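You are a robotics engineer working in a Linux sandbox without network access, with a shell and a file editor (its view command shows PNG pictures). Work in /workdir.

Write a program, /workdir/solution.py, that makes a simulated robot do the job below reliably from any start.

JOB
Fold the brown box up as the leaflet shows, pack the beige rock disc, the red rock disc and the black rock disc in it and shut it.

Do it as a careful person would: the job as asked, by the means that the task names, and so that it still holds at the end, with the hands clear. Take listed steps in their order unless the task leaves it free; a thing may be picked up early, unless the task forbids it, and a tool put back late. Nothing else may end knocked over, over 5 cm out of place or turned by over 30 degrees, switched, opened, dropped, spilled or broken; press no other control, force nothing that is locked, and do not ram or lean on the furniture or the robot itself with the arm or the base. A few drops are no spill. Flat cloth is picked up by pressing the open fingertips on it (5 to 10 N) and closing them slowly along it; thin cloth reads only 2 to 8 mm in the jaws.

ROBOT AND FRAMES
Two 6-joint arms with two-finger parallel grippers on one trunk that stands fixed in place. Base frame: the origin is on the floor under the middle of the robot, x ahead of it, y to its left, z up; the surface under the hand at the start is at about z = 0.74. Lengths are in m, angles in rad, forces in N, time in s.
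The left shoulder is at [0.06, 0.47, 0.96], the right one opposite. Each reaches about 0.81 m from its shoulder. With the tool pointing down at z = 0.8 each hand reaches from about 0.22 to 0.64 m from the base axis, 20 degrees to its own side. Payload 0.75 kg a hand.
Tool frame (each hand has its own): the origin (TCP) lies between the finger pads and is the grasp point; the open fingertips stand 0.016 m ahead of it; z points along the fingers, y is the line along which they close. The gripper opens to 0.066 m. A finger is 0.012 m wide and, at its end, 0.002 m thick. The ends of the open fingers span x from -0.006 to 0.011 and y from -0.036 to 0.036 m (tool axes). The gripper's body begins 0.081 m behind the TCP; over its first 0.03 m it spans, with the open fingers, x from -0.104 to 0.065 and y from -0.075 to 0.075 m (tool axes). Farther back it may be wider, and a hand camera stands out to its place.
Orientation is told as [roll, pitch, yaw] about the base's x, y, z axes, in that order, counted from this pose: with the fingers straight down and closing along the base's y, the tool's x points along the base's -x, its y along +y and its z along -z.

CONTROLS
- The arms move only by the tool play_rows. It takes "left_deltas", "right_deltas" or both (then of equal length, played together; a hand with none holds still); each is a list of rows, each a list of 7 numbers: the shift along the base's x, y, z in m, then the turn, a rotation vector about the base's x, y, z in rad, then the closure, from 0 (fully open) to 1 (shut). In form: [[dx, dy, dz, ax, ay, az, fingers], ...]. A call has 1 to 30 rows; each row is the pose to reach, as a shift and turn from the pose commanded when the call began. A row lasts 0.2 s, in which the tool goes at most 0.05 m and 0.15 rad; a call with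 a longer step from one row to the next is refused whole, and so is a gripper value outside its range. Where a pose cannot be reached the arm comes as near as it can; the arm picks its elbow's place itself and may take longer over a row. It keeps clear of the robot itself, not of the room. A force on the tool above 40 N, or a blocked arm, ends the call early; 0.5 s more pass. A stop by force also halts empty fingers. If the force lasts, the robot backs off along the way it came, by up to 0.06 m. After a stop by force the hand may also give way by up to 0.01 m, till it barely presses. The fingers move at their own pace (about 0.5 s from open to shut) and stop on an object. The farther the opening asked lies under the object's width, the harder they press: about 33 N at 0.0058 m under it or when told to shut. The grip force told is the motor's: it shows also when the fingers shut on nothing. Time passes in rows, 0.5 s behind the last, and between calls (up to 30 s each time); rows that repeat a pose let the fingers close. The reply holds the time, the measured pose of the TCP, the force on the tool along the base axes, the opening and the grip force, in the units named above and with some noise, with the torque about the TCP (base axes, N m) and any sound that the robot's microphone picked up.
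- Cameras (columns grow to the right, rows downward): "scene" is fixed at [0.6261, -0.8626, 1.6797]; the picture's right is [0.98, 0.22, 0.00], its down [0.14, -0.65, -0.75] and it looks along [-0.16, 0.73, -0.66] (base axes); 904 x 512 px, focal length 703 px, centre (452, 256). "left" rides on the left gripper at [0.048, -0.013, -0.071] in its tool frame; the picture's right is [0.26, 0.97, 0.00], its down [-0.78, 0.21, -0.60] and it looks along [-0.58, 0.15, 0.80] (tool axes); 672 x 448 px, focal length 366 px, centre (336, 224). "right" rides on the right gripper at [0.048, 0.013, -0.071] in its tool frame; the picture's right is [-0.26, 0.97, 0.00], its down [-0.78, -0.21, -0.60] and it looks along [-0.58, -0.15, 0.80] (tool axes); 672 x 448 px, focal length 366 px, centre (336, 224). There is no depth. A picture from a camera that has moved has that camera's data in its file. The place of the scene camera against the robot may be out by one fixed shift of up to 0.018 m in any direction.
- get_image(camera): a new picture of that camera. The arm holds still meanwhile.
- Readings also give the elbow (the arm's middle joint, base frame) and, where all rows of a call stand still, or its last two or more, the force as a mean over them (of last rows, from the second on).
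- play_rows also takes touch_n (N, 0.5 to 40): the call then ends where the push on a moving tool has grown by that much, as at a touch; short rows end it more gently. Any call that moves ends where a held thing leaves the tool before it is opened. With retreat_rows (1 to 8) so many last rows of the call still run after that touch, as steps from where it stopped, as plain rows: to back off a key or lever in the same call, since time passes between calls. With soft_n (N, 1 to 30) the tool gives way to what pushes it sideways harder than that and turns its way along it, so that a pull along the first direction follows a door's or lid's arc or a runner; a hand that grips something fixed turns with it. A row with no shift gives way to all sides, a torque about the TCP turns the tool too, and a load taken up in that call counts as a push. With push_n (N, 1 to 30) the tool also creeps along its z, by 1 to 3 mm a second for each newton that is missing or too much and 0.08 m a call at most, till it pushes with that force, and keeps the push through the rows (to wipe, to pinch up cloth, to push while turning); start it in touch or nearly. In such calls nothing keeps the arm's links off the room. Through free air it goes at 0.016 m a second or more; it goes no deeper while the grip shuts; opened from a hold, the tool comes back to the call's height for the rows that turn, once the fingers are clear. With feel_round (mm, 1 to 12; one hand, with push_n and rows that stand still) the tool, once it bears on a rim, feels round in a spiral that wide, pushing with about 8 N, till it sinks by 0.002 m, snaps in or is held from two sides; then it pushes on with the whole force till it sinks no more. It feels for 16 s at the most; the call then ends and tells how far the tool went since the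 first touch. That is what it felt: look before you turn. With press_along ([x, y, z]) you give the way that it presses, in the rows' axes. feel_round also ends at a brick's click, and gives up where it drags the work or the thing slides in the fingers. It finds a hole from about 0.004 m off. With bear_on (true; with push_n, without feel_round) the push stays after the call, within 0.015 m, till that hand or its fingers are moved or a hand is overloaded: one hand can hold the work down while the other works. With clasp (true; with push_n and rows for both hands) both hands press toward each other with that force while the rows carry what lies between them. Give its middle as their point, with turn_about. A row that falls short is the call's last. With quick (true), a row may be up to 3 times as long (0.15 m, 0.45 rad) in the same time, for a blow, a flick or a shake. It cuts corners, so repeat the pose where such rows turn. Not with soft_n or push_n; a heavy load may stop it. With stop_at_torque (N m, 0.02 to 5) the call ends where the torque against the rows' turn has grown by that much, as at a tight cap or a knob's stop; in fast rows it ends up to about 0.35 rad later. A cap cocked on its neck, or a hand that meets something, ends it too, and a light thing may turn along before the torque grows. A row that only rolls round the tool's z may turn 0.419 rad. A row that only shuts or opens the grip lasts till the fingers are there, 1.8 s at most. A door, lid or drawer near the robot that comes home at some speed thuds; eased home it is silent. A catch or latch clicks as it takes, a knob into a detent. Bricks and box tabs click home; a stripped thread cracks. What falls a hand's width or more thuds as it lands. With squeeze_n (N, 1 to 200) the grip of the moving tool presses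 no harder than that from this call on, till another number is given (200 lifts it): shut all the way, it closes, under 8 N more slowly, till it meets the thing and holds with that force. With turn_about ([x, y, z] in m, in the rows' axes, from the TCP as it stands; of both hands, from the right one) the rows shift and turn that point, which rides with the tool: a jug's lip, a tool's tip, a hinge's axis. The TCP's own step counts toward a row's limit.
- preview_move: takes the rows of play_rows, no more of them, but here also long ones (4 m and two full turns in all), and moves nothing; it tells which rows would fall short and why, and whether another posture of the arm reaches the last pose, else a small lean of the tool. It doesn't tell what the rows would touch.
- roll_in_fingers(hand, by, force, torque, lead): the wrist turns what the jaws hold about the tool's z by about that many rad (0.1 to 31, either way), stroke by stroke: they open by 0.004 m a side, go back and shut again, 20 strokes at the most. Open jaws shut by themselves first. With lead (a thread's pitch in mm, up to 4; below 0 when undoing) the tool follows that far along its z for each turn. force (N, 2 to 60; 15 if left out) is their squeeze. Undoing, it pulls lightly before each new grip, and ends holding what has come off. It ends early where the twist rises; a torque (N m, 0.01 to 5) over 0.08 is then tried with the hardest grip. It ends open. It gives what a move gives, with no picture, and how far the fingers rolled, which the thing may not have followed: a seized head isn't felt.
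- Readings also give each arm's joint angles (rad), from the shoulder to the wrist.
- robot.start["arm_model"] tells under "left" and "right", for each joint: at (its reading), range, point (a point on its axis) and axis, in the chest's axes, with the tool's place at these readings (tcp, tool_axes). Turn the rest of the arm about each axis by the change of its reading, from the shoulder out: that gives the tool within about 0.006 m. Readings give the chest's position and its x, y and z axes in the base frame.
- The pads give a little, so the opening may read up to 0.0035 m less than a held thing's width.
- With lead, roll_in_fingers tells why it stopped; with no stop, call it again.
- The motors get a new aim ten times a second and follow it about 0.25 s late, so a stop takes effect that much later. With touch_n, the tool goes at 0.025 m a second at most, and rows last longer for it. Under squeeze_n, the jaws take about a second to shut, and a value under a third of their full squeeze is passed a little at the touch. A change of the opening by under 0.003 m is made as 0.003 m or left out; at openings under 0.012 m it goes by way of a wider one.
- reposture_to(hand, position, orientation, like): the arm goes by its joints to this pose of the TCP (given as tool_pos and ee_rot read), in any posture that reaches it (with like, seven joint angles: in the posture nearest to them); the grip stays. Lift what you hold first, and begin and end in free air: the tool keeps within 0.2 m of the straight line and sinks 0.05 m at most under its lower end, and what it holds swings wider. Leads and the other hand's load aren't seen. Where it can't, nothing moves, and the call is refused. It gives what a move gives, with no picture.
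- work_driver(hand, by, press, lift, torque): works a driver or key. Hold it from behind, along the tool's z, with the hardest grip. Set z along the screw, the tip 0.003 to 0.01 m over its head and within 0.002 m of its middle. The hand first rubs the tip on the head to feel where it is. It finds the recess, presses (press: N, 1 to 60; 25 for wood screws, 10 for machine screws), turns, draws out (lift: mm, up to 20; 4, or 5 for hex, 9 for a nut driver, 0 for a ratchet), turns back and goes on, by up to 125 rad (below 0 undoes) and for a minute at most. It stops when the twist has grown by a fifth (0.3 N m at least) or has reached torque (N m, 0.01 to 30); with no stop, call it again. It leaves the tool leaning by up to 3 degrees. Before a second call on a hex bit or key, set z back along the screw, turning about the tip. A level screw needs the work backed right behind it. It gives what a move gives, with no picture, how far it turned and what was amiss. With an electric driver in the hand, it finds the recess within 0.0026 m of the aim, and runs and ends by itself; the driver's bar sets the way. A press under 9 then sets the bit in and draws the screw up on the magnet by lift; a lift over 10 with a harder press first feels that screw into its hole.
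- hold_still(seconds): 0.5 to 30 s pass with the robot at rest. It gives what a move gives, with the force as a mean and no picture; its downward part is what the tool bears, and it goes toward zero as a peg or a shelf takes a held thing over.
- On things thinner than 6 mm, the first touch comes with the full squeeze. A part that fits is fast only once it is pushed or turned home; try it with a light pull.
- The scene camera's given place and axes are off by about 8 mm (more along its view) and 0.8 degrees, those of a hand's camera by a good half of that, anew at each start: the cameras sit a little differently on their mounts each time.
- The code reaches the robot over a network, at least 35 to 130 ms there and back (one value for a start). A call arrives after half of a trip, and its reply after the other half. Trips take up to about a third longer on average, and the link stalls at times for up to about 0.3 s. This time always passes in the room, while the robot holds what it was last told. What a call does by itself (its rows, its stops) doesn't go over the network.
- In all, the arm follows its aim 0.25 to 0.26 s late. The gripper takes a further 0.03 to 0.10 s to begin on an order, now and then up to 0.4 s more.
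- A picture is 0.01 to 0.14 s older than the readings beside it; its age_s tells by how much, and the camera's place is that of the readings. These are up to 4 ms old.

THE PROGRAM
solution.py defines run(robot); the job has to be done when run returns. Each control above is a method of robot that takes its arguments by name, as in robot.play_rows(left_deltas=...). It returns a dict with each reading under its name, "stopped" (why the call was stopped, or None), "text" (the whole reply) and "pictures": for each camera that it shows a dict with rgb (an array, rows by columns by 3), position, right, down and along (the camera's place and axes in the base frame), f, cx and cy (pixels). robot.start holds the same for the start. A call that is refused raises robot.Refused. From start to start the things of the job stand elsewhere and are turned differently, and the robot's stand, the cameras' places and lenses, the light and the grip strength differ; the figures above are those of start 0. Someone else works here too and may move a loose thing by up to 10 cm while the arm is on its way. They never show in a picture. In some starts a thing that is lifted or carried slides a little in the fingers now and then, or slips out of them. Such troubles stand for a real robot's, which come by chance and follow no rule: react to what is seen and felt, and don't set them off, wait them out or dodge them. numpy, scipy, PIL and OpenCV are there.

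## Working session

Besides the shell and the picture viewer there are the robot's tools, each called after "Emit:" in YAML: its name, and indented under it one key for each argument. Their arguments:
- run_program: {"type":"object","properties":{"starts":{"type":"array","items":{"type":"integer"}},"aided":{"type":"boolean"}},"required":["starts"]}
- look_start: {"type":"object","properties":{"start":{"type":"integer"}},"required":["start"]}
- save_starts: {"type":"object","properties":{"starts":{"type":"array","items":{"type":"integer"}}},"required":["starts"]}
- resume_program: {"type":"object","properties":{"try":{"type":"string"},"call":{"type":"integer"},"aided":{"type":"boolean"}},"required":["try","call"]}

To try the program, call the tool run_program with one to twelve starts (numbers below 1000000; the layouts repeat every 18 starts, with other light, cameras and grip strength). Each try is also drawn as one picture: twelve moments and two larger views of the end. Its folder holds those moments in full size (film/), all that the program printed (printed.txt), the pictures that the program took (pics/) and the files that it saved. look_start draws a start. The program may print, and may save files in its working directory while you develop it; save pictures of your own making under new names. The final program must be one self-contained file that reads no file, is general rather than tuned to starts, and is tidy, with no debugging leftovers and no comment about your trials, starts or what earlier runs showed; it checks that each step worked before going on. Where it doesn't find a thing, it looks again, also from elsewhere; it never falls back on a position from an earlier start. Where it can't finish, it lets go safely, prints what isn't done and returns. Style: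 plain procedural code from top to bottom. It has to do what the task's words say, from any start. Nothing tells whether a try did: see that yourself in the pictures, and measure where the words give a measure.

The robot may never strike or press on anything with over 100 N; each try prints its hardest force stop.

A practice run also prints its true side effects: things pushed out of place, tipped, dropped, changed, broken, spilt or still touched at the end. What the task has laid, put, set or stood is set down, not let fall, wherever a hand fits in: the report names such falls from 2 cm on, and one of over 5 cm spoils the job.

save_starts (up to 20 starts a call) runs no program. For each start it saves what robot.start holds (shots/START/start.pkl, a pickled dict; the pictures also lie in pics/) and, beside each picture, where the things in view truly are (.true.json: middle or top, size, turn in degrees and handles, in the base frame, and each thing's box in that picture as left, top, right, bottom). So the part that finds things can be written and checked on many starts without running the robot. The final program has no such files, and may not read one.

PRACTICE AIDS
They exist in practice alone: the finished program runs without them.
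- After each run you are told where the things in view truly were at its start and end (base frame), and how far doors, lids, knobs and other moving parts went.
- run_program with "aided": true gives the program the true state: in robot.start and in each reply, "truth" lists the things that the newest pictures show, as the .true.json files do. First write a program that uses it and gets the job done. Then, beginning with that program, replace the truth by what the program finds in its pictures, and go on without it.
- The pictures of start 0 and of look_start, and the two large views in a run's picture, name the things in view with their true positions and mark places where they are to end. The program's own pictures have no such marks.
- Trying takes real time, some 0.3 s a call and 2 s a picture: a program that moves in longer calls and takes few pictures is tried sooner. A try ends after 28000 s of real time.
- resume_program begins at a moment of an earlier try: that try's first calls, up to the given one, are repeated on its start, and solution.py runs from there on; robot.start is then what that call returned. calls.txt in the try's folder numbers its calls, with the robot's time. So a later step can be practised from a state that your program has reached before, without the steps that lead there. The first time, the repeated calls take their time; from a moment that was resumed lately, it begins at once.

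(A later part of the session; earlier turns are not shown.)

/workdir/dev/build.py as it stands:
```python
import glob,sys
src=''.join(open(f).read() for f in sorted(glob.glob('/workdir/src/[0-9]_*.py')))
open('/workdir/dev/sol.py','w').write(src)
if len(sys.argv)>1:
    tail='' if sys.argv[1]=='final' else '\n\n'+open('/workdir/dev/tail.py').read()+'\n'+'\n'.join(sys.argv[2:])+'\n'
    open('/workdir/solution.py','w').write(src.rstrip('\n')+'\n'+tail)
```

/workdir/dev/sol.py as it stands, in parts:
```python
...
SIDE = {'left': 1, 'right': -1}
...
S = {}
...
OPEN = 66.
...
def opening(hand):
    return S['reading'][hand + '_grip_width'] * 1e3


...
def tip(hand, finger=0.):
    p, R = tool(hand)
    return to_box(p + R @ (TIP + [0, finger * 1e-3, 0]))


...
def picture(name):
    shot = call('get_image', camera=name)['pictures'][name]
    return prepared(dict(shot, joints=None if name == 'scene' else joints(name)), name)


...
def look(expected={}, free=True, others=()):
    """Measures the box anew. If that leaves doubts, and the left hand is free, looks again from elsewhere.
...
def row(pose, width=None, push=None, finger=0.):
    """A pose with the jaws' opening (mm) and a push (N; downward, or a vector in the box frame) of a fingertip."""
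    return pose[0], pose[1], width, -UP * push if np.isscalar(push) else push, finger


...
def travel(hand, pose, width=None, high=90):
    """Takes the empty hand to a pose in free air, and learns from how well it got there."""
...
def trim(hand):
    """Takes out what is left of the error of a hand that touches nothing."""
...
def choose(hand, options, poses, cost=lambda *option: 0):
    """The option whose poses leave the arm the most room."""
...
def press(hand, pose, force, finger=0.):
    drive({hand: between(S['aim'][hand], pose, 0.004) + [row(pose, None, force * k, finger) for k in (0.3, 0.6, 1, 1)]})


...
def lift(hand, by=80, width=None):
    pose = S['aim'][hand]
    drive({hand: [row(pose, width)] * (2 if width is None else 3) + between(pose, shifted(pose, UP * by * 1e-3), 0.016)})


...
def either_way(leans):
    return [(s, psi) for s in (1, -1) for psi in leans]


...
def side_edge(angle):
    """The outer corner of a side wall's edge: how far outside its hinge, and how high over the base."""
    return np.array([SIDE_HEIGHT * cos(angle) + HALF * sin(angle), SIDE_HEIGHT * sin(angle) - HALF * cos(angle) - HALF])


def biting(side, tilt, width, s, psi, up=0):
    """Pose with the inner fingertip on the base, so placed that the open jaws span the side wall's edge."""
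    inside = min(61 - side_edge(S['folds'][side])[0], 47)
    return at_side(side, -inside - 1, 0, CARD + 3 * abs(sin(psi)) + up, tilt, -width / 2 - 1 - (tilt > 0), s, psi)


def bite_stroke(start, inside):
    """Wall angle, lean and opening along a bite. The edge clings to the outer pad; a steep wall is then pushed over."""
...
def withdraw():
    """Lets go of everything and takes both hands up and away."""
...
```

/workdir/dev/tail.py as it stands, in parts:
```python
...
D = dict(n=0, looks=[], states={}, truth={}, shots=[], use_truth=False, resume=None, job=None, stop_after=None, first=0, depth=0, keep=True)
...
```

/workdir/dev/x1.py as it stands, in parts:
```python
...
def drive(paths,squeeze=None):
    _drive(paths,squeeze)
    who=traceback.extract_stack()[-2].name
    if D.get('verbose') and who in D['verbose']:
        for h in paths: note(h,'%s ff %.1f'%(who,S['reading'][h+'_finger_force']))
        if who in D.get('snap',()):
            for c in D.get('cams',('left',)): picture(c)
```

```bash
cd /workdir; cat src/3_sight.py
```

```text
# ---------------------------------------------------------------- seeing the box

def make_edges(step=4.):
    """Points on the cut edges: panel, place, outward normal and direction on the flat blank."""
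    rows = []
    for index, (name, (_, _, _, outline)) in enumerate(PANELS.items()):
        others = [p[3].astype('f4') for other, p in PANELS.items() if other != name]
        for ring in [outline] + (SLOTS if name == 'base' else []):
            for a, b in zip(ring, np.roll(ring, -1, 0)):
                n, d = int(np.linalg.norm(b - a) / step), unit(b - a)
                for u in (np.arange(n) + 0.5) / n if n > 1 else []:
                    p, normal = a + (b - a) * u, np.array([d[1], -d[0]])
                    hinge = any(cv2.pointPolygonTest(o, tuple(p + 0.7 * normal), False) >= 0 for o in others)
                    rows.append(np.r_[index, p, 0, normal, 0, d, 0, not hinge])
    return np.array(rows)


def make_raster():
    """Which panel covers each square mm of the flat blank."""
    raster = np.full((2 * RASTER_CENTRE,) * 2, 255, np.uint8)
    for index, (_, _, _, outline) in enumerate(PANELS.values()):
        cv2.fillPoly(raster, [np.round(outline + RASTER_CENTRE).astype('i4')], index)
    return raster


RASTER_CENTRE = 260
EDGES, RASTER = make_edges(), make_raster()


def prepared(shot, name):
    """Adds colour maps, measured against the green table so that light and colour cast drop out."""
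    rgb = cv2.GaussianBlur(shot['rgb'].astype('f4'), (0, 0), 0.7) + 6
    red, warm, bright = np.log(rgb[..., 0] / rgb[..., 1]), np.log(rgb[..., 1] / rgb[..., 2]), rgb.mean(2)
    green = (red < -0.03) & (warm > 0) & (bright > 70)
    if green.mean() > (0.2 if name in S['green'] else 0.01):
        counts, bins = np.histogram(red[green], np.arange(-0.5, 0, 0.01))
        green &= abs(red - bins[np.argmax(counts)]) < 0.04
        S['green'][name] = [np.median(m[green]) for m in (red, warm, bright)]
    red0, warm0, bright0 = S['green'].get(name, S['green']['scene'])
    red, warm, bright = red - red0, warm - warm0, bright / bright0
    table = (red - 0.5 * warm < 0.085) & (red < 0.12) & (warm > -0.1) & (bright > 0.3)
    card = (red > 0.2) & (red + warm > 0.3) & (bright > 0.25)
    slope = np.hypot(*np.gradient(np.log(bright)))
    ridge = cv2.GaussianBlur(slope, (0, 0), 0.6 if name == 'scene' else 1.5)
    return dict(shot, name=name, red=red, warm=warm, bright=bright, table=table.astype('f4'), card=card.astype('f4'),
                ridge=ridge / (ridge + 0.05),
                told=(np.array(shot['position'], float),
                      Rotation.from_matrix(np.array([shot['right'], shot['down'], shot['along']]).T).as_matrix()))


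def camera(pic, calibration=None):
    """True position and axes of a picture's camera."""
    x = S['calibration'][pic['name']] if calibration is None else calibration
    if pic['name'] == 'scene':
        return pic['told'][0] + x[:3], from_rotvec(x[3:]) @ pic['told'][1]
    p0, R0 = forward(pic['name'], pic['joints'])[:2]
    p, R = forward(pic['name'], pic['joints'] + x[:6])[:2]
    return p + R @ (R0.T @ (pic['told'][0] - p0) + x[6:9]), R @ from_rotvec(x[9:]) @ R0.T @ pic['told'][1]


def project(pic, cam, points):
    Q = (points - cam[0]) @ cam[1]
    return Q[..., :2] / np.maximum(Q[..., 2:], 0.01) * pic['f'] + [pic['cx'] - 0.5, pic['cy'] - 0.5]


def sample(image, pixels):
    pixels = pixels.astype('f4').reshape(len(pixels), -1, 2)
    return cv2.remap(image, pixels[..., 0], pixels[..., 1], cv2.INTER_LINEAR)


def silhouette(pic, cam, place, frames):
    mask = np.zeros(pic['red'].shape, np.uint8)

    def fill(name, ring, z, value):
        points = from_box(np.c_[ring, np.full(len(ring), z)] @ frames[name][0].T + frames[name][1], place)
        cv2.fillPoly(mask, [np.round(np.clip(project(pic, cam, points), -4000, 4000) * 8).astype('i4')], value, shift=3)

    for name, panel in PANELS.items():
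        for z in (HALF, 0, -HALF):
            fill(name, panel[3], z, 1)
        for slot in SLOTS if name == 'base' else []:
            fill(name, slot, 0, 0)
    return mask


def carried(index, points, frames, shift=1):
    """Points (or, without shift, directions) of the flat blank, carried to the box frame by their panels."""
    index = index.astype(int)
    R, t = (np.array([frames[name][k] for name in NAMES]) for k in (0, 1))
    return np.einsum('nij,nj->ni', R[index], points) + shift * t[index]


def edges(pic, cam, place, folds):
    """The edge points in view: panel, place on the blank, pixel, outward direction, and whether no card lies behind."""
    frames, index, panel = folded(folds), EDGES[:, 0].astype(int), np.arange(len(NAMES))
    R, t = (np.array([frames[name][k] for name in NAMES]) for k in (0, 1))
    eye = np.einsum('kji,kj->ki', R, (cam[0] - from_box([0, 0, 0], place)) @ box_axes(place) * 1e3 - t)
    view = eye[index] - EDGES[:, 1:4]
    face, cut_shows = np.sign(view[:, 2]), (view * EDGES[:, 4:7]).sum(1) > 0
    points = EDGES[:, 1:4] + UP * (HALF * face * np.where(cut_shows, -1, 1))[:, None]
    spots, ahead = (carried(index, points + k * EDGES[:, 7:10], frames) for k in (0, 1))
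    world = from_box(spots, place)
    pixels = project(pic, cam, world)
    normal = (project(pic, cam, from_box(ahead, place)) - pixels)[:, ::-1] * [-1, 1] * face[:, None]
    normal /= np.linalg.norm(normal, axis=1)[:, None] + 1e-9
    covered = sample(silhouette(pic, cam, place, frames), pixels[:, None] + normal[:, None] * np.array([[-2], [2.2], [3.5]])) > 0
    free = covered[:, 0] & ~covered[:, 1:].any(1)
    rays = np.einsum('kji,nkj->nki', R, spots[:, None] - t) - eye
    share = -eye[:, 2] / rays[..., 2]
    cells = np.clip(eye[:, :2] + share[..., None] * rays[..., :2] + RASTER_CENTRE, 0, len(RASTER) - 1).astype(int)
    hidden = (RASTER[cells[..., 1], cells[..., 0]] == panel) & (share > 0) & (share < 1) & (panel != index[:, None])
    inner = covered.all(1) & ~hidden.any(1) & (EDGES[:, 10] > 0) & (R[index, 2, 2] < 0.95)
    points[inner & cut_shows, 2] = 0
    pixels = project(pic, cam, from_box(carried(index, points, frames), place))
    keep = (free | inner) & ((world - cam[0]) @ cam[1][:, 2] > 0.03)
    return index[keep], points[keep], pixels[keep], normal[keep], free[keep]


def matched(pic, cam, place, folds, reach):
    """Edge points, each with the line across the picture on which an edge of its kind really shows near it."""
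    index, points, pixels, normal, free = edges(pic, cam, place, folds)
    if not len(index):
        return index, points, normal, index
    s, rows = np.arange(-reach - 2.5, reach + 2.6, 0.5), np.arange(len(index))
    red, card, table, ridge = (sample(pic[k], pixels[:, None] + normal[:, None] * s[:, None])
                               for k in ('red', 'card', 'table', 'ridge'))
    rim = (red[:, 3:-7] - red[:, 7:-3]) * (red[:, :-10] - red[:, 10:] > 0.15) * (card[:, :-10] > 0.5) * (table[:, 10:] > 0.5)
    crest = (ridge[:, 5:-5] > np.maximum(ridge[:, 4:-6], ridge[:, 6:-4])) & (np.minimum(card[:, :-10], card[:, 10:]) > 0.5)
    strength = np.where(free[:, None], rim, crest * (ridge[:, 5:-5] - 0.35)) * (1 - 0.3 * abs(s[5:-5]) / (reach + 3))
    first = np.argmax(strength, 1)
    window = red[rows[:, None], first[:, None] + np.arange(11)]
    share = np.clip((window - window[:, -1:]) / np.maximum(window[:, :1] - window[:, -1:], 1e-3), 0, 1)
    level = (pixels * normal).sum(1) + s[first] + np.where(free, 0.5 * (share.sum(1) - 0.5), 2.5)
    good = strength[rows, first] > 0.05
    return index[good], points[good], normal[good], level[good]


def agreement(pic, cam, place, folds):
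    """Each edge point's panel, and its vote: 1 where the picture shows it, -1 where it shows otherwise, 0 if hidden."""
    index, _, pixels, normal, free = edges(pic, cam, place, folds)
    if not len(index):
        return np.zeros((2, 0))
    card, table, ridge = (sample(pic[k], pixels[:, None] + normal[:, None] * np.array([[-2.5], [0], [2.5]]))
                          for k in ('card', 'table', 'ridge'))
    return np.array([index, np.where(free, card[:, 0] * table[:, 2] - table[:, 0] - card[:, 2],
                                     card[:, 0] * card[:, 2] * np.clip(4 * (ridge[:, 1] - 0.35), -1, 1) - table.max(1))])


def misfit(pic, cam, place, frames, match):
    index, points, normal, level = match
    return (project(pic, cam, from_box(carried(index, points, frames), place)) * normal).sum(1) - level


def descend(residuals, x, prior, spread, tolerance, rounds=3):
    """Robust Gauss-Newton steps; returns the parameters, their information matrix and the residuals."""
    for _ in range(rounds):
        r = residuals(x)
        J = np.array([(residuals(x + d) - r) for d in np.diag(spread * 1e-3)]).T / (spread * 1e-3)
        weight = 1 / (1 + (r / tolerance) ** 2)
        information = J.T @ (J * weight[:, None])
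        x = x - np.linalg.solve(information + np.diag(spread ** -2.), J.T @ (weight * r) + (x - prior) / spread ** 2)
    return x, information, residuals(x)


def place_camera(pic):
    """Where a camera must stand to see the flat blank as it does, with the information matrix; None if unclear."""
    cam, frames = camera(pic), folded({})
    _, _, pixels, normal, _ = edges(pic, cam, S['place'], {})
    if len(pixels) < 60:
        return None
    nods = np.radians(np.arange(-9, 9.1, 0.75))
    turns = from_rotvec([(a, b, c) for a in nods for b in nods for c in nods[::4]])
    centre, score = [pic['cx'] - 0.5, pic['cy'] - 0.5], 0
    for side in (-1, 1):
        rays = np.c_[(pixels + 6 * side * normal - centre) / pic['f'], np.ones(len(pixels))][::2] @ turns
        score -= side * sample(pic['card'] - pic['table'], rays[..., :2] / rays[..., 2:] * pic['f'] + centre).sum(1)
    first, x = cam[1] @ turns[np.argmax(score)], np.zeros(6)

    def moved(x):
        return cam[0] + x[:3], from_rotvec(x[3:]) @ first

    for reach in (12, 8, 5, 3, 2, 2):
        match = matched(pic, moved(x), S['place'], {}, reach)
        if len(match[0]) < 60:
            return None
        x, information, r = descend(lambda x: misfit(pic, moved(x), S['place'], frames, match), x, x,
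                                    np.repeat([0.01, 0.03], 3) / np.sqrt(reach), 0.3 * reach)
    return (moved(x), information) if np.median(abs(r)) < 0.5 else None


def calibrate(pics):
    """Finds the joints' offsets, the cameras' true places and the blank's place from pictures of the flat blank."""
    views = []
    for pic in pics:
        found = place_camera(pic)
        if found:
            doubt = np.linalg.inv(found[1]) + np.diag(np.repeat([0.0004, 0.0015], 3) ** 2)
            views.append((pic, found[0], np.linalg.cholesky(np.linalg.inv(doubt)).T))
    if any(sum(view[0]['name'] == name for view in views) < n for name, n in (('left', 4), ('right', 4), ('scene', 1))):
        raise Trouble('too few clear views of the blank')
    spread = np.r_[[0.03, 0.015, 0.02, 0.05, 0.03, 0.04, 0.004, 0.004, 0.004, 0.007, 0.007, 0.002] * 2,
                   [0.02] * 3, [0.015] * 3, 1, 1, 1]
    origin = from_box([0, 0, 0])

    def parts(x):
        return {'left': x[:12], 'right': x[12:24], 'scene': x[24:30]}

    def residuals(x):
        Q, out = turn(UP, x[32]), []
        for pic, seen, weight in views:
            p, R = camera(pic, parts(x)[pic['name']])
            out.append(weight @ np.r_[(p - origin - [x[30], x[31], 0]) @ Q + origin - seen[0], to_rotvec(Q.T @ R @ seen[1].T)])
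        return np.r_[np.concatenate(out), x / spread]

    x = least_squares(residuals, np.zeros(33), loss='soft_l1', f_scale=2, x_scale=spread).x
    if np.sqrt(np.mean(residuals(x)[:-33] ** 2)) > 2.5:
        raise Trouble('the views of the blank do not agree')
    S['calibration'], S['place'] = parts(x), S['place'] + x[30:]


MAP_CORNER, MAP_CELL, MAP_SIZE = np.array([0., -0.5]), 0.004, (225, 300)


def from_above(pic, image, height=0., fineness=1):
    """A picture's map laid out on a level over the table, with rows along the base's x."""
    cells = np.moveaxis(np.indices(np.multiply(MAP_SIZE, fineness)), 0, -1) * MAP_CELL / fineness + MAP_CORNER
    return sample(image.astype('f4'), project(pic, camera(pic), np.dstack([cells, np.full(cells.shape[:2], TABLE + height)])))


def footprint(names, place):
    """The cells of the map that some panels of the flat blank cover."""
    mask = np.zeros(MAP_SIZE, np.uint8)
    for name in names:
        ring = PANELS[name][3]
        cells = (from_box(np.c_[ring, np.zeros(len(ring))], place)[:, :2] - MAP_CORNER) / MAP_CELL
        cv2.fillPoly(mask, [np.round(cells[:, ::-1] * 8).astype('i4')], 1, shift=3)
    return mask > 0


def search_box(pic, yaws):
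    """Looks for the box, folded as it is, all over the table; returns how well it fits (1 at best) and its place."""
    seen, found = from_above(pic, pic['card'] - pic['table']), []
    centre = np.round((S['place'][:2] - MAP_CORNER) / MAP_CELL)
    for yaw in np.radians(yaws):
        shape = silhouette(pic, camera(pic), np.r_[centre * MAP_CELL + MAP_CORNER, yaw], folded(S['folds']))
        inside = cv2.getRectSubPix(from_above(pic, shape), (181, 181), centre[::-1].tolist())
        around = cv2.dilate(inside, np.ones((11, 11))) - inside
        score = cv2.filter2D(seen, -1, inside / inside.sum() - around / around.sum(), borderType=cv2.BORDER_CONSTANT) / 2
        found.append((score.max(), *(np.unravel_index(score.argmax(), MAP_SIZE) * np.array(MAP_CELL) + MAP_CORNER), yaw))
    score, *place = max(found)
    return score, np.array(place)
```

```bash
cd /workdir; cat src/4_look.py; cat dev/tail.py; cat dev/x1.py dev/x1a.py
```

```text
def angles(x):
    return dict(zip(HINGES, x[3:-6]))


def view(pic, x):
    p, R = camera(pic)
    return (p, R) if pic['name'] == 'scene' else (p + x[-6:-3], from_rotvec(x[-3:]) @ R)


def refine(pics, x, prior, spread, reaches):
    """Fits the box to pictures. x holds its place, its hinges' angles and a small shift and turn of the hand's camera."""
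    def residuals(x):
        frames = folded(angles(x))
        return np.concatenate([misfit(pic, view(pic, x), x[:3], frames, match) for pic, match in zip(pics, matches)]) / 2

    for reach in reaches:
        matches = [matched(pic, view(pic, x), x[:3], angles(x), reach) for pic in pics]
        x, information, _ = descend(residuals, x, prior, spread, 0.15 * reach + 0.1, 2)
    return x, np.sqrt(np.diag(np.linalg.inv(information + np.diag(spread ** -2.))))


def measure(pics, place, before, expected):
    """Finds the box near a place; some hinges have been worked on, and lie between their former and expected angles.

    Returns the share of its edges that agree with the pictures, its place, its folds and their doubts.
    """
    def votes(x):
        return np.hstack([agreement(pic, view(pic, x), x[:3], angles(x)) for pic in pics])

    def scan(x, k, low, high):
        return max((np.r_[x[:k], angle, x[k + 1:]] for angle in np.arange(low, high, 2.)),
                   key=lambda x: votes(x)[1].sum() - 0.15 * abs(x[k] - prior[k]))

    prior = np.r_[place, [expected.get(name, before[name]) for name in HINGES], np.zeros(6)]
    spread = np.r_[0.02, 0.02, 0.1, [10 if name in expected else 2 for name in HINGES], [0.0015] * 3, [0.005] * 3]
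    x, _ = refine(pics, prior, prior, spread, (14, 8, 4))
    for k, name in enumerate(HINGES, 3):
        if name in expected:
            x = scan(x, k, min(before[name], prior[k]) - 16, max(before[name], prior[k]) + 17)
            prior[k] = x[k]
    x, doubt = refine(pics, x, prior, spread, (6, 4, 2))
    for k, name in enumerate(HINGES, 3):
        panel, vote = votes(x)
        if vote[panel == NAMES.index(name)].sum() < -4:
            x = scan(x, k, -30, 110)
            prior[k], spread[k] = x[k], 10
            x, doubt = refine(pics, x, prior, spread, (4, 2))
    vote = votes(x)[1]
    return vote.clip(0).sum() / (abs(vote).sum() + 10), x[:3], angles(x), angles(doubt)


def picture(name):
    shot = call('get_image', camera=name)['pictures'][name]
    return prepared(dict(shot, joints=None if name == 'scene' else joints(name)), name)


def vantage(hand, point, distance, yaw, roll, pitch):
    """Pose from which a hand's camera looks at a point."""
    R = from_rotvec(UP * yaw) @ Rotation.from_euler('xy', [roll, pitch]).as_matrix() @ DOWN
    sight = unit([-0.422, 0.112 * SIDE[hand], 0.921])
    return point - R @ (sight * distance + [0.048, -0.013 * SIDE[hand], -0.071]), R


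def box_height():
    return carried(EDGES[:, 0], EDGES[:, 1:4], folded(S['folds']))[:, 2].max()


def overlook(hand, point, distance):
    """Takes a hand's camera to where it sees a point from above, if there is a way."""
    poses = [vantage(hand, point, distance, yaw, 0, pitch) for yaw in np.arange(-3, 3, 0.4) for pitch in (0, 0.2, 0.43)]
    for pose in sorted(poses, key=lambda pose: abs(inverse(hand, pose)[0] - joints(hand)).max() + pose[1][2, 2]):
        if room(hand, pose) > 1 and min(room(hand, p) for p in route(hand, pose, box_height() + 40)) > 0.3:
            return travel(hand, pose, OPEN, box_height() + 40)


def look(expected={}, free=True, others=()):
    """Measures the box anew. If that leaves doubts, and the left hand is free, looks again from elsewhere.

    expected holds the angles that the last piece of work should have left; others are what else may have come of it.
    """
    def best(*starts):
        guesses = [(S['folds'], expected)] + [({**S['folds'], **other}, other) for other in others]
        return max((measure(pics, start, *guess) for start in starts for guess in guesses), key=lambda found: found[0])

    for attempt in range(bool(others), 3 if free else 1):
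        if attempt == 1:
            overlook('left', from_box([0, 0.7 * max(box_height() - 50, 0), 0]), 0.22 + 0.0008 * box_height())
        if attempt == 2:
            park('left')
        pics = [picture('scene'), picture('left')]
        found = best(S['place'])
        if found[0] < 0.9:
            place = search_box(pics[0], np.degrees(S['place'][2]) + np.arange(-48, 49, 3))[1]
            found = max(found, best(found[1], place), key=lambda found: found[0])
        fit, place, folds, doubt = found
        if fit > 0.85 and (attempt or all(doubt[name] < 2.5 for name in expected if name not in ('front', 'top', 'inner'))):
            break
    if fit < 0.7:
        raise Trouble('the box cannot be made out')
    S['place'], S['folds'] = place, folds


# ---------------------------------------------------------------- seeing the table and the discs

# For each piece of work: the panels that lie flat then, and where the box has to be for both arms to reach all of it.
# That is where a x + b y + c yaw + d > 0 (mm, degrees) for each of its (a, b, c, d); the sum is about the mm to spare.
WORK = {'first side': (NAMES, [(1, 0, -2.2, -402), (-0.66, 0.74, 0, 255)]),
        'ears': (NAMES, [(0.12, -0.23, 2.5, 103), (-0.66, 0.74, -0.39, 148), (1, -0.05, 0.16, -342),
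                         (-0.71, 0.53, 1.2, 238), (0, 0, -2.6, -26), (0, -1, 0, 250)]),
        'front': ([name for name in NAMES if name not in HANDS and 'ear' not in name],
                  [(0.53, -0.03, 2.2, -91), (-0.47, -0.59, -1.72, 166), (0, 1, 0, -38), (0, 0, -2.6, -42)]),
        'lid': (['base', 'back', 'lid'],
                [(-0.42, -0.85, -0.8, 234), (-0.54, 0.28, 2.08, 224), (0.78, 0.62, -0.18, -285), (0, 0, -2.6, -42)])}
PLACE_UNITS = np.array([1e3, 1e3, 180 / np.pi])


def hulls(mask, least):
    """Fills out the patches of a map that are larger than so many cells."""
    filled = np.zeros(mask.shape, np.uint8)
    patches = cv2.morphologyEx(mask.astype(np.uint8), cv2.MORPH_OPEN, np.ones((3, 3)))
    for contour in cv2.findContours(patches, cv2.RETR_EXTERNAL, cv2.CHAIN_APPROX_SIMPLE)[0]:
        if cv2.contourArea(contour) > least:
            cv2.fillPoly(filled, [cv2.convexHull(contour)], 1)
    return filled


def depth(mask):
    """How far (mm) each cell lies inside a mask; below 0 outside."""
    inside, outside = (cv2.distanceTransform(m, cv2.DIST_L2, 5) for m in (mask, 1 - mask))
    return (inside - outside) * MAP_CELL * 1e3


def map_table(pic):
    """Brings the maps of the table's top and of the other things on it up to date."""
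    table, card, bright = (from_above(pic, pic[k]) for k in ('table', 'card', 'bright'))
    S['top'] = S['top'] | hulls((table > 0.5) | footprint(['base'], S['place']), 3000)
    S['things'] = hulls((table < 0.5) & ((S['things'] > 0) | (depth(S['top']) > 10) & (card < 0.5) & (bright > 0.9)), 100)


def spare(work, places):
    """By how many mm places for a piece of work are in reach, on the table and clear of other things."""
    def least(field, names):
        x, y = EDGES[np.isin(EDGES[:, 0], [NAMES.index(name) for name in names])][::2, 1:3].T * 1e-3
        c, s = np.cos(places[:, 2:]), np.sin(places[:, 2:])
        spots = np.dstack([places[:, :1] + c * x - s * y, places[:, 1:2] + s * x + c * y])
        return sample(field, (spots - MAP_CORNER)[..., ::-1] / MAP_CELL).min(1)

    (flat, bounds), places = WORK[work], np.atleast_2d(places)
    reach = (np.c_[places * PLACE_UNITS, np.ones(len(places))] @ np.transpose(bounds)).min(1)
    return np.min([reach, least(depth(S['top']), ['base']) + 25, -least(depth(S['things']), flat) - 3], 0)


def has_handle():
    return max(S['folds'][side] for side in HANDS) > 50


def work_place(work):
    """The best place for a piece of work; the present one if it will do."""
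    map_table(picture('scene'))
    places = np.vstack([S['place'], np.mgrid[290:411:5, 45:236:5, -40:-17:2].reshape(3, -1).T / PLACE_UNITS])
    if not has_handle():
        places[:, 2] = places[0, 2]
    margin, way = spare(work, places), np.linalg.norm((places - places[0]) * [1e3, 1e3, 150], axis=1)
    return places[np.argmax(np.minimum(margin, 24) - 0.02 * way + 14 * (way == 0))]


def spot_disc(pic, colour):
    """The middle of the foot of a disc of that colour; None if the picture shows none."""
    red, warm, bright = pic['red'], pic['warm'], pic['bright']
    mask = {'beige': (red > 0.25) & (red < 0.55) & (warm - 0.4 * red > 0.07), 'red': (red > 0.45) & (warm < 0.15),
            'black': (red > 0.05) & (warm < -0.06) & (bright < 0.8)}[colour]
    levels = [cv2.morphologyEx(from_above(pic, mask, height, 2), cv2.MORPH_CLOSE, np.ones((7, 7))) for height in (0.004, 0.022)]
    radius = np.hypot(*(np.indices((31, 31)) - 15)) * 2
    inside, around = radius < 21, (radius > 21) & (radius < 29)
    score = cv2.filter2D(np.minimum(*levels), -1, inside / inside.sum() - around / around.sum())
    cells = np.moveaxis(np.indices(score.shape), 0, -1) * MAP_CELL / 2 + MAP_CORNER
    score *= cv2.resize(S['top'], None, fx=2, fy=2) * (np.linalg.norm(cells - JOINT_POINTS[1, :2] * [1, -1], axis=2) < 0.8)
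    if score.max() < 0.6:
        return None
    peak = (score > score.max() - 0.08) & (np.linalg.norm(cells - cells[score == score.max()][0], axis=2) < 0.01)
    return np.r_[cells[peak].mean(0), TABLE + 0.004]


# ================= development tail =================
import pickle, copy, time, traceback, os
np.set_printoptions(precision=1, suppress=True, linewidth=230)
D = dict(n=0, looks=[], states={}, truth={}, shots=[], use_truth=False, resume=None, job=None, stop_after=None, first=0, depth=0, keep=True)
TRUE_NAMES = {'left side': 'left', 'right side': 'right', 'front wall': 'front', 'wall top': 'top', 'inner wall': 'inner',
              'back wall': 'back', 'lid flap': 'flap', 'left lid wing': 'left wing', 'right lid wing': 'right wing'}
_call, _look, _run = call, look, run


def call(name, **arguments):
    D['n'] += 1
    try:
        reply = _call(name, **arguments)
    except S['robot'].Refused:
        D['n'] -= 1
        raise
    if name == 'get_image':
        for t in reply.get('truth') or []:
            D['truth'][t['name'] if t['name'] != 'rock disc' else 'disc %d' % len(D['truth'])] = t
        c = arguments['camera']; shot = reply['pictures'][c]
        D['shots'].append(dict({k: v for k, v in shot.items() if k != 'rgb'}, name=c, joints=None if c == 'scene' else joints(c),
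                               png=cv2.imencode('.png', shot['rgb'])[1]))
    else:
        extra = [l for l in reply['text'].split('\n') if not l.startswith(('t:', 'left_', 'right_', 'chest', 'left joints', 'right joints', 'stops so far', 'stopped in'))]
        if reply['stopped'] or extra:
            print('      >>', D['n'], name, reply['stopped'], extra)
    return reply


def true_state():
    T = D['truth']
    folds = {TRUE_NAMES.get(k[10:], k[10:]): t['now'] for k, t in T.items() if 'now' in t and k.startswith('brown box ')}
    pairs = [(p, T[n].get('pivot', T[n]['centre'])[:2]) for n, p in (('brown box', (0, 0)), ('brown box right side', (.0965, 0)), ('brown box left side', (-.0965, 0)),
             ('brown box front wall', (0, -.0615)), ('brown box back wall', (0, .0615))) if n in T]
    if len(pairs) < 3:
        return None, folds
    A, B = (np.array(v) for v in zip(*pairs)); a, b = A - A.mean(0), B - B.mean(0)
    y = np.arctan2((a[:, 0] * b[:, 1] - a[:, 1] * b[:, 0]).sum(), (a * b).sum())
    return np.r_[B.mean(0) - turn(UP, y)[:2, :2] @ A.mean(0), y], folds


def snapshot():
    return copy.deepcopy({k: ({a: b for a, b in v.items() if a not in ('pictures', 'truth')} if k == 'reading' else v) for k, v in S.items() if k != 'robot'})


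def look(expected={}, *a, **k):
    before = snapshot(); D['truth'], D['shots'] = {}, []; t = time.process_time(); trouble = None
    try:
        _look(expected, *a, **k)
    except Trouble as e:
        trouble = e
    for c in ('scene', 'left') if D['use_truth'] else ():
        if not any(s['name'] == c for s in D['shots']):
            picture(c)
    place, folds = true_state()
    if D['keep']:
        D['looks'].append(dict(n=D['n'], by=sys_name(), state=before, expected=dict(expected), shots=D['shots'], place=place, folds=folds,
                               discs=[t['centre'] for k, t in D['truth'].items() if k.startswith('disc ') and 'tray' not in k]))
    old = D.setdefault('folds', {}); shown = {n: '%.0f' % v + ('(%+.0f)' % (S['folds'][n] - v) if abs(S['folds'][n] - v) > 2.5 else '') for n, v in folds.items()
                                              if abs(v - old.get(n, 0)) > 1.5 or (abs(S['folds'][n] - v) > 5 and not D['use_truth'])}
    old.update({n: folds[n] for n in shown})
    k3 = np.array([1e3, 1e3, 57.3])
    print('    %d look' % D['n'], 'moved', (S['place'] if place is None or not D['use_truth'] else place) * k3 - before['place'] * k3,
          *(() if place is None or D['use_truth'] else ('err', (S['place'] - place) * k3)),
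          ', '.join(n + ' ' + v for n, v in shown.items()) if folds else {n: round(S['folds'][n]) for n in expected}, 'cpu %.1f' % (time.process_time() - t), *[f for f in [D.pop('fits', [1])] if min(f) < 0.9])
    if D['use_truth']:
        S['folds'].update(folds)
        S['place'] = S['place'] if place is None else place
    elif trouble:
        raise trouble


def sys_name():
    return traceback.extract_stack()[-3].name


def traced(f):
    def g(*a, **k):
        if f.__name__ not in ('drive',):
            D['states'][D['n']] = D['states'].get(D['n']) or snapshot()
        print('%d t=%.0f %s%s' % (D['n'], S['reading'].get('t', 0), f.__name__, tuple(np.round(x * [1, 1, 57.3 if f.__name__ in ('carry', 'drag') else 1], 3).tolist() if isinstance(x, np.ndarray) else x for x in a if not callable(x))), flush=True)
        return f(*a, **k)
    return g


for _n in D.get('traced', 'overlook drag hold carry bite_side crease_side roll_ear tuck_ear raise_front roll_front click_front take_front raise_lid take_wing tuck_wing roll_flap pack_disc withdraw'.split()):
    globals()[_n] = traced(globals()[_n])
STEPS = tuple((t, traced(f), x) for t, f, x in STEPS)


def note(hand, tag=''):
    w = opening(hand)
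    print('      .', D['n'], tag, hand, tip(hand, w / 2), tip(hand, -w / 2), 'w %.1f' % w, 'F', np.array(S['reading'][hand + '_ft_force']) @ box_axes(),
          'err', (tool(hand)[0] - S['aim'][hand][0]) @ box_axes() * 1e3)


_grip, _press, _begin, _calibrate = grip, press, begin, calibrate


def grip(hand, force):
    w = _grip(hand, force); print('      grip %s %.1f' % (hand, w), (tool(hand)[0] - S['aim'][hand][0]) @ box_axes() * 1e3); return w


def calibrate(pics):
    D['looks'].append(dict(n=D['n'], by='calibrate', state=snapshot(), shots=D['shots']))
    _calibrate(pics); place, _ = true_state()
    print('calibrated', {h: np.degrees(S['calibration'][h][:6]) for h in HANDS}, S['place'] * [1e3, 1e3, 57.3], '' if place is None else (S['place'] - place) * [1e3, 1e3, 57.3])


_spot, _measure = spot_disc, measure


def spot_disc(pic, colour):
    foot = _spot(pic, colour); T = [np.array(t['centre']) for k, t in D['truth'].items() if k.startswith('disc ') and 'tray' not in k and 'leaflet' not in k]
    print('      spot', colour, pic['name'], None if foot is None else (foot * 1e3, to_box(foot), min(((foot - t)[:2] * 1e3 for t in T[::-1]), key=np.linalg.norm, default=None)))
    return foot


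def measure(*a):
    out = _measure(*a); D.setdefault('fits', []).append(round(float(out[0]), 2)); return out


def begin(robot):
    if not D['resume']:
        return _begin(robot)
    folder, D['n'] = D['resume']
    S.update(pickle.load(open('/workdir/runs/%s/states.pkl' % folder, 'rb'))[D['n']], robot=robot)


def run(robot):
    global STEPS
    STEPS = STEPS[D['first']:D['stop_after']]
    try:
        if D['job']:
            begin(robot); D['job']()
        else:
            _run(robot)
    except Trouble as e:
        print('TROUBLE', e)
    except Exception:
        traceback.print_exc(file=__import__('sys').stdout)
    D['states'][D['n']] = snapshot()
    print('END calls', D['n'], 't', S['reading'].get('t'))
    pickle.dump(D['states'], open('states.pkl', 'wb')); pickle.dump(D['looks'], open('looks.pkl', 'wb'))
_drive=drive
def drive(paths,squeeze=None):
    _drive(paths,squeeze)
    who=traceback.extract_stack()[-2].name
    if D.get('verbose') and who in D['verbose']:
        for h in paths: note(h,'%s ff %.1f'%(who,S['reading'][h+'_finger_force']))
        if who in D.get('snap',()):
            for c in D.get('cams',('left',)): picture(c)
D['resume']=('090_start22',55)
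def job():
    D['verbose']=('press','bite_side'); D['snap']=D['verbose']
    bite_side('left')
D['job']=job
```

```bash
cd /workdir; cat > dev/x1a.py <<'EOF'
D['resume']=('090_start22',55)
def probe(side='left', first=-3, force=19, squeeze=10, inward=0, psi0=None, under=6, top=8, lead=8, show=False):
    span, reach = 61, side_edge(0)[0]
    S['folds'][side]=0
    def rocked(tilt, width, under, force):
        return row(biting(side, tilt, min(width, OPEN), s, psi), min(width - under, OPEN), np.array([SIDE[side]*inward,0,-force]), -s * width / 2)
    s, psi = choose('left', either_way(range(-25, 26, 5) if psi0 is None else [psi0]), lambda *way: [biting(side, t, 60, *way) for t in (-3, 12, 24, 37)],
                    lambda s, psi: 0.03 * abs(psi))
    travel('left', biting(side, first, OPEN, s, psi, 10), OPEN, 20)
    trim('left')
    press('left', biting(side, first, OPEN, s, psi), force, -s * OPEN / 2)
    def st(): 
        w=opening('left'); a,b=tip('left',s*w/2),tip('left',-s*w/2); return '[%.1f %.1f|%.1f %.1f w%.1f f%.0f Fz%.0f]'%(a[0],a[2],b[0],b[2],w,S['reading']['left_finger_force'],S['reading']['left_ft_force'][2])
    out=[st()]
    drive({'left': [rocked(first, span, lead, force)] * 6}, squeeze)
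    out.append(st())
    stroke = [k for k in bite_stroke(0, span - reach + np.clip(opening('left') - span + 1.5, -5, 4)) if k[1]<top]
    if show:
        picture('left')
        for k in stroke:
            drive({'left': [rocked(k[1], k[2], under, force)]*2}); out.append('\n        %.1f '%k[1]+st()); picture('left')
    else:
        drive({'left': [rocked(tilt, width, under, force) for _, tilt, width in stroke + stroke[-1:] * 3]})
        out.append(st())
    print('PROBE', D['n'], dict(first=first,force=force,squeeze=squeeze,inward=inward), s,psi, 'CAUGHT' if S['reading']['left_finger_force']>3 else 'no', *out)
    drive({'left': [rocked(stroke[-1][1], 66, 0, 4)]*3},200)
    lift('left', 14)
def job():
    probe(show=True)
    probe(first=-1.5)
    probe(first=-4.5)
    probe(squeeze=15)
    probe(inward=5)
    probe(force=12)
    probe()
    look()
D['job']=job
EOF
python3 dev/build.py dev "$(cat dev/x1.py dev/x1a.py)"
```

```text
(no output)
```

Emit:
resume_program:
  try: "090_start22"
  call: 55
  aided: true

```text
start 22: the program ran to its end; ended at 108 s after 15 calls; force stops 1, the hardest at 57 N; side effects: disc box front is still touched; picture: runs/092_start22/film.png
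truly, at the start (base frame, m): brown box middle [0.318, 0.087, 0.741], turned -33.0 degrees; rock disc middle [0.495, -0.156, 0.753], turned -60.0 degrees; brown box inside top [0.319, 0.089, 0.743], turned -33.0 degrees; rock disc middle [0.552, -0.099, 0.753], turned -45.0 degrees; rock disc middle [0.608, -0.042, 0.753], turned -30.0 degrees; brown box right front ear middle [0.369, -0.049, 0.741], turned to -0.0 degrees (shut 90.0, open 0.0); brown box inner wall middle [0.245, -0.023, 0.741], turned to 0.0 degrees (shut 90.0, open 0.0); brown box wall top middle [0.258, -0.003, 0.741], turned to -0.0 degrees (shut 90.0, open 0.0); brown box back wall middle [0.364, 0.157, 0.741], turned to -0.0 degrees (shut 90.0, open 0.0); brown box front wall middle [0.272, 0.018, 0.741], turned to -0.0 degrees (shut 90.0, open 0.0); brown box left side middle [0.219, 0.153, 0.741], turned to 0.0 degrees (shut 90.0, open 0.0); brown box left back ear middle [0.265, 0.221, 0.741], turned to 0.0 degrees (shut 90.0, open 0.0); brown box right side middle [0.417, 0.022, 0.741], turned to 0.0 degrees (shut 90.0, open 0.0); brown box lid middle [0.407, 0.222, 0.741], turned to -0.0 degrees (shut 90.0, open 0.0); brown box right back ear middle [0.462, 0.091, 0.741], turned to 0.0 degrees (shut 90.0, open 0.0); brown box left front ear middle [0.172, 0.081, 0.741], turned to -0.0 degrees (shut 90.0, open 0.0)
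truly, at the end (base frame, m): brown box middle [0.35, 0.086, 0.742], turned -34.0 degrees; rock disc middle [0.495, -0.156, 0.753], turned -60.0 degrees; brown box inside top [0.351, 0.088, 0.743], turned -34.0 degrees; rock disc middle [0.552, -0.099, 0.753], turned -45.0 degrees; rock disc middle [0.608, -0.042, 0.753], turned -30.0 degrees; brown box left side middle [0.251, 0.152, 0.742], turned to 0.0 degrees (shut 90.0, open 0.0); brown box right front ear middle [0.401, -0.05, 0.742], turned to 0.0 degrees (shut 90.0, open 0.0); brown box left back ear middle [0.298, 0.22, 0.742], turned to 0.1 degrees (shut 90.0, open 0.0); brown box right side middle [0.448, 0.021, 0.742], turned to 0.0 degrees (shut 90.0, open 0.0); brown box left front ear middle [0.204, 0.081, 0.742], turned to 0.0 degrees (shut 90.0, open 0.0); brown box front wall middle [0.304, 0.017, 0.741], turned to -0.0 degrees (shut 90.0, open 0.0); brown box wall top middle [0.29, -0.004, 0.742], turned to 0.2 degrees (shut 90.0, open 0.0); brown box inner wall middle [0.276, -0.024, 0.742], turned to 0.0 degrees (shut 90.0, open 0.0); brown box back wall middle [0.396, 0.156, 0.742], turned to -0.0 degrees (shut 90.0, open 0.0); brown box left lid wing middle [0.351, 0.283, 0.742], turned to 0.0 degrees (shut 90.0, open 0.0); brown box right back ear middle [0.494, 0.09, 0.742], turned to 0.0 degrees (shut 90.0, open 0.0)
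truly, parts that move: brown box right front ear turns from 90 (shut) to 0 (open) degrees: -0 at the start, -0 to -0 on the way, 0 at the end; brown box inner wall turns from 90 (shut) to 0 (open) degrees: 0 at the start, 0 to 0 on the way, 0 at the end; brown box wall top turns from 90 (shut) to 0 (open) degrees: -0 at the start, -0 to 0.2 on the way, 0.2 at the end; brown box back wall turns from 90 (shut) to 0 (open) degrees: -0 at the start, -0 to -0 on the way, -0 at the end; brown box front wall turns from 90 (shut) to 0 (open) degrees: -0 at the start, -0 to -0 on the way, -0 at the end; brown box left side turns from 90 (shut) to 0 (open) degrees: 0 at the start, 0 to 7.5 on the way, 0 at the end; brown box left back ear turns from 90 (shut) to 0 (open) degrees: 0 at the start, 0 to 0.1 on the way, 0.1 at the end; brown box right side turns from 90 (shut) to 0 (open) degrees: 0 at the start, 0 to 0 on the way, 0 at the end
PROBE 69 {'first': -3, 'force': 19, 'squeeze': 10, 'inward': 0} 1 5 no [-145.7 0.5|-80.6 3.3 w65.1 f0 Fz26] [-138.9 0.6|-81.6 3.0 w57.3 f8 Fz29] 
        -2.5 [-139.2 1.2|-82.0 3.2 w57.3 f8 Fz29] 
        -1.1 [-139.1 2.8|-81.8 3.2 w57.3 f7 Fz28] 
        0.8 [-138.3 4.9|-81.3 3.6 w57.0 f9 Fz29] 
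        3.0 [-138.4 6.2|-81.4 3.3 w57.0 f8 Fz26] 
        5.6 [-136.0 8.5|-82.2 3.1 w54.0 f0 Fz24]
      >> 70 play_rows stopped in row 1 (left hand): the force on the tool passed its limit at 57 N (the readings are from after the stop); the commanded pose is now the measured one []
TROUBLE stopped in row 1 (left hand): the force on the tool passed its limit at 57 N (the readings are from after the stop); the commanded pose is now the measured one
END calls 70 t 107.8
```

```bash
cd /workdir; python3 - <<'EOF'
s=open('dev/x1a.py').read()
s=s.replace("""    drive({'left': [rocked(stroke[-1][1], 66, 0, 4)]*3},200)
    lift('left', 14)
""","""    inward=0
    drive({'left': [rocked(*stroke[-1][1:], under, 7)] * 2+[rocked(stroke[-1][1], stroke[-1][2]+m, 0, 3) for m in (0,3,6,9)]})
    lift('left', 14)
""")
s=s[:s.index('def job')]+'''def job():
    probe(inward=5)
    probe(inward=9)
    probe(squeeze=15)
    probe()
    probe(inward=5,force=14)
    probe(inward=5,first=-1.5)
    probe(inward=5,first=-4.5)
    probe(inward=5,squeeze=7)
    look()
D['job']=job
'''
open('dev/x1a.py','w').write(s)
EOF
python3 dev/build.py dev "$(cat dev/x1.py dev/x1a.py)"
```

```text
(no output)
```

Emit:
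resume_program:
  try: "090_start22"
  call: 55
  aided: true

```text
start 22: the program ran to its end; ended at 175 s after 48 calls; force stops 1, the hardest at 44 N; side effects: disc box front is still touched; picture: runs/093_start22/film.png
truly, at the start (base frame, m): brown box middle [0.318, 0.087, 0.741], turned -33.0 degrees; rock disc middle [0.495, -0.156, 0.753], turned -60.0 degrees; brown box inside top [0.319, 0.089, 0.743], turned -33.0 degrees; rock disc middle [0.552, -0.099, 0.753], turned -45.0 degrees; rock disc middle [0.608, -0.042, 0.753], turned -30.0 degrees; brown box right front ear middle [0.369, -0.049, 0.741], turned to -0.0 degrees (shut 90.0, open 0.0); brown box inner wall middle [0.245, -0.023, 0.741], turned to 0.0 degrees (shut 90.0, open 0.0); brown box wall top middle [0.258, -0.003, 0.741], turned to -0.0 degrees (shut 90.0, open 0.0); brown box back wall middle [0.364, 0.157, 0.741], turned to -0.0 degrees (shut 90.0, open 0.0); brown box front wall middle [0.272, 0.018, 0.741], turned to -0.0 degrees (shut 90.0, open 0.0); brown box left side middle [0.219, 0.153, 0.741], turned to 0.0 degrees (shut 90.0, open 0.0); brown box left back ear middle [0.265, 0.221, 0.741], turned to 0.0 degrees (shut 90.0, open 0.0); brown box right side middle [0.417, 0.022, 0.741], turned to 0.0 degrees (shut 90.0, open 0.0); brown box lid middle [0.407, 0.222, 0.741], turned to -0.0 degrees (shut 90.0, open 0.0); brown box right back ear middle [0.462, 0.091, 0.741], turned to 0.0 degrees (shut 90.0, open 0.0); brown box left front ear middle [0.172, 0.081, 0.741], turned to -0.0 degrees (shut 90.0, open 0.0)
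truly, at the end (base frame, m): brown box middle [0.35, 0.086, 0.742], turned -34.0 degrees; rock disc middle [0.495, -0.156, 0.753], turned -60.0 degrees; brown box inside top [0.351, 0.087, 0.743], turned -34.0 degrees; rock disc middle [0.552, -0.099, 0.753], turned -45.0 degrees; rock disc middle [0.608, -0.042, 0.753], turned -30.0 degrees; brown box left side middle [0.252, 0.152, 0.742], turned to -0.0 degrees (shut 90.0, open 0.0); brown box right front ear middle [0.401, -0.051, 0.742], turned to 0.0 degrees (shut 90.0, open 0.0); brown box left back ear middle [0.298, 0.22, 0.742], turned to 0.1 degrees (shut 90.0, open 0.0); brown box right side middle [0.448, 0.02, 0.741], turned to -0.0 degrees (shut 90.0, open 0.0); brown box left front ear middle [0.205, 0.081, 0.742], turned to 0.0 degrees (shut 90.0, open 0.0); brown box front wall middle [0.304, 0.017, 0.741], turned to -0.0 degrees (shut 90.0, open 0.0); brown box wall top middle [0.29, -0.004, 0.742], turned to 0.2 degrees (shut 90.0, open 0.0); brown box inner wall middle [0.276, -0.024, 0.742], turned to -0.0 degrees (shut 90.0, open 0.0); brown box back wall middle [0.396, 0.155, 0.742], turned to -0.0 degrees (shut 90.0, open 0.0); brown box left lid wing middle [0.352, 0.282, 0.742], turned to 0.0 degrees (shut 90.0, open 0.0); brown box right back ear middle [0.494, 0.089, 0.742], turned to 0.1 degrees (shut 90.0, open 0.0)
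truly, parts that move: brown box right front ear turns from 90 (shut) to 0 (open) degrees: -0 at the start, -0 to -0 on the way, 0 at the end; brown box inner wall turns from 90 (shut) to 0 (open) degrees: 0 at the start, 0 to 0 on the way, -0 at the end; brown box wall top turns from 90 (shut) to 0 (open) degrees: -0 at the start, -0 to 0.2 on the way, 0.2 at the end; brown box back wall turns from 90 (shut) to 0 (open) degrees: -0 at the start, -0 to -0 on the way, -0 at the end; brown box front wall turns from 90 (shut) to 0 (open) degrees: -0 at the start, -0 to -0 on the way, -0 at the end; brown box left side turns from 90 (shut) to 0 (open) degrees: 0 at the start, 0 to 10.9 on the way, -0 at the end; brown box left back ear turns from 90 (shut) to 0 (open) degrees: 0 at the start, 0 to 0.1 on the way, 0.1 at the end; brown box right side turns from 90 (shut) to 0 (open) degrees: 0 at the start, 0 to 0 on the way, -0 at the end
PROBE 59 {'first': -3, 'force': 19, 'squeeze': 10, 'inward': 5} 1 5 CAUGHT [-145.7 0.5|-80.6 3.3 w65.1 f0 Fz26] [-141.4 0.5|-82.2 3.0 w59.2 f8 Fz31] [-138.0 8.8|-82.8 3.5 w55.5 f6 Fz29]
PROBE 65 {'first': -3, 'force': 19, 'squeeze': 10, 'inward': 9} 1 5 no [-145.6 0.5|-80.6 3.4 w65.1 f0 Fz29] [-144.7 0.4|-82.6 3.2 w62.2 f8 Fz31] [-139.2 8.3|-82.8 3.4 w56.6 f0 Fz27]
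PROBE 71 {'first': -3, 'force': 19, 'squeeze': 15, 'inward': 0} 1 5 CAUGHT [-145.0 1.1|-80.3 4.1 w64.8 f0 Fz28] [-138.7 0.5|-82.9 3.0 w55.9 f8 Fz32] [-138.0 9.3|-83.2 3.5 w55.1 f11 Fz29]
PROBE 80 {'first': -3, 'force': 19, 'squeeze': 10, 'inward': 0} 1 5 no [-143.9 0.6|-79.6 3.6 w64.4 f0 Fz22] [-138.4 0.9|-81.4 3.2 w57.0 f8 Fz29] [-135.2 8.3|-82.5 3.1 w52.9 f0 Fz24]
PROBE 89 {'first': -3, 'force': 14, 'squeeze': 10, 'inward': 5} 1 5 no [-144.1 0.7|-79.1 4.0 w65.1 f0 Fz21] [-143.6 1.0|-82.5 3.6 w61.1 f8 Fz27] [-138.4 8.6|-82.4 3.7 w56.2 f0 Fz23]
PROBE 96 {'first': -1.5, 'force': 19, 'squeeze': 10, 'inward': 5} 1 5 CAUGHT [-147.5 2.3|-82.4 3.4 w65.1 f0 Fz34] [-138.5 1.5|-82.3 3.0 w56.2 f9 Fz28] [-138.0 8.8|-82.4 3.3 w55.9 f8 Fz29]
      >> 103 play_rows stopped in row 3 (left hand): the force on the tool passed its limit at 44 N (the readings are from after the stop); the commanded pose is now the measured one []
TROUBLE stopped in row 3 (left hand): the force on the tool passed its limit at 44 N (the readings are from after the stop); the commanded pose is now the measured one
END calls 103 t 174.9
```

```bash
cd /workdir; cat > dev/x1a.py <<'EOF'
def probe(side='left', first=-2.5, light=9, force=17, squeeze=13, inward=4, under=6, top=9, lead=8):
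    span, reach = 61, side_edge(0)[0]
    S['folds'][side]=0
    def rocked(tilt, width, under, force, inward=0):
        return row(biting(side, tilt, min(width, OPEN), s, psi), min(width - under, OPEN), np.array([SIDE[side]*inward,0,-force]), -s * width / 2)
    s, psi = choose('left', either_way(range(-25, 26, 5)), lambda *way: [biting(side, t, 60, *way) for t in (-3, 12, 24, 37)],
                    lambda s, psi: 0.03 * abs(psi))
    travel('left', biting(side, first, OPEN, s, psi, 10), OPEN, 20)
    trim('left')
    press('left', biting(side, first, OPEN, s, psi), light, -s * OPEN / 2)
    def st(): 
        w=opening('left'); a,b=tip('left',s*w/2),tip('left',-s*w/2); return '[%.1f %.1f|%.1f %.1f w%.1f f%.0f F%.0f]'%(a[0],a[2],b[0],b[2],w,S['reading']['left_finger_force'],np.linalg.norm(S['reading']['left_ft_force']))
    out=[st()]
    drive({'left': [rocked(first, span, lead, light)] * 6}, squeeze)
    out.append(st())
    stroke = [k for k in bite_stroke(0, span - reach + np.clip(opening('left') - span + 1.5, -5, 4)) if k[1]<top]
    drive({'left': [rocked(first, stroke[0][2], under, light+(force-light)*k, inward*k) for k in (0.5,1,1)]+[rocked(tilt, width, under, force, inward) for _, tilt, width in stroke + stroke[-1:] * 3]})
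    out.append(st())
    print('PROBE', D['n'], first,light,force,squeeze,inward,'|', s,psi, 'CAUGHT' if S['reading']['left_finger_force']>3 else 'no', *out)
    drive({'left': [rocked(*stroke[-1][1:], under, 7)] * 2+[rocked(stroke[-1][1], stroke[-1][2]+m, 0, 3) for m in (0,3,6,9)]})
    lift('left', 14)
def job():
    side=D.get('side','left')
    for kw in ({},dict(inward=0),dict(inward=8),dict(force=12),dict(force=12,inward=8),dict(squeeze=9),dict(first=-1.5),dict(first=-4),dict(light=5),{}):
        try:
            probe(side,**kw)
        except Trouble as e:
            print('T',kw,e); withdraw(); (pin_corner if side=='left' else pin_blank)()
    look()
D['job']=job
D['resume']=('090_start22',55)
EOF
python3 dev/build.py dev "$(cat dev/x1.py dev/x1a.py)"; grep -n "bite_side\| hold" runs/090_start19/printed.txt runs/090_start24/printed.txt | head -40
```

```text
runs/090_start19/printed.txt:7:45 t=71 hold('right', (100, -75), [(140, 30), (120, 30), (100, 35), (140, 20), (120, 20), (105, 45)], 44, 14)
runs/090_start19/printed.txt:8:50 t=88 bite_side('left',)
runs/090_start19/printed.txt:10:61 t=106 bite_side('left',)
runs/090_start19/printed.txt:12:72 t=127 bite_side('left',)
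runs/090_start19/printed.txt:18:98 t=180 hold('right', (15, -125), [(115, 48)], 50, 12)
runs/090_start19/printed.txt:19:103 t=192 bite_side('right',)
runs/090_start19/printed.txt:21:114 t=212 bite_side('right',)
runs/090_start19/printed.txt:23:125 t=232 bite_side('right',)
runs/090_start19/printed.txt:25:136 t=251 bite_side('right',)
runs/090_start19/printed.txt:27:145 t=268 bite_side('right',)
runs/090_start19/printed.txt:62:268 t=548 hold('left', (-10, 24), [(-80, 25)], 34, 14)
runs/090_start19/printed.txt:84:346 t=725 hold('right', (30, 4), [(112, 31)], 64, 20)
runs/090_start24/printed.txt:7:45 t=72 hold('right', (100, -75), [(140, 30), (120, 30), (100, 35), (140, 20), (120, 20), (105, 45)], 44, 14)
runs/090_start24/printed.txt:8:50 t=88 bite_side('left',)
runs/090_start24/printed.txt:10:61 t=107 bite_side('left',)
runs/090_start24/printed.txt:12:70 t=124 bite_side('left',)
runs/090_start24/printed.txt:14:78 t=140 bite_side('left',)
runs/090_start24/printed.txt:19:98 t=182 hold('right', (15, -125), [(115, 48)], 50, 12)
runs/090_start24/printed.txt:20:101 t=191 bite_side('right',)
runs/090_start24/printed.txt:22:112 t=209 bite_side('right',)
runs/090_start24/printed.txt:25:123 t=229 bite_side('right',)
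runs/090_start24/printed.txt:27:135 t=249 bite_side('right',)
runs/090_start24/printed.txt:70:276 t=554 hold('left', (-10, 24), [(-80, 25)], 34, 14)
runs/090_start24/printed.txt:91:358 t=737 hold('right', (30, 4), [(112, 31)], 64, 20)
```

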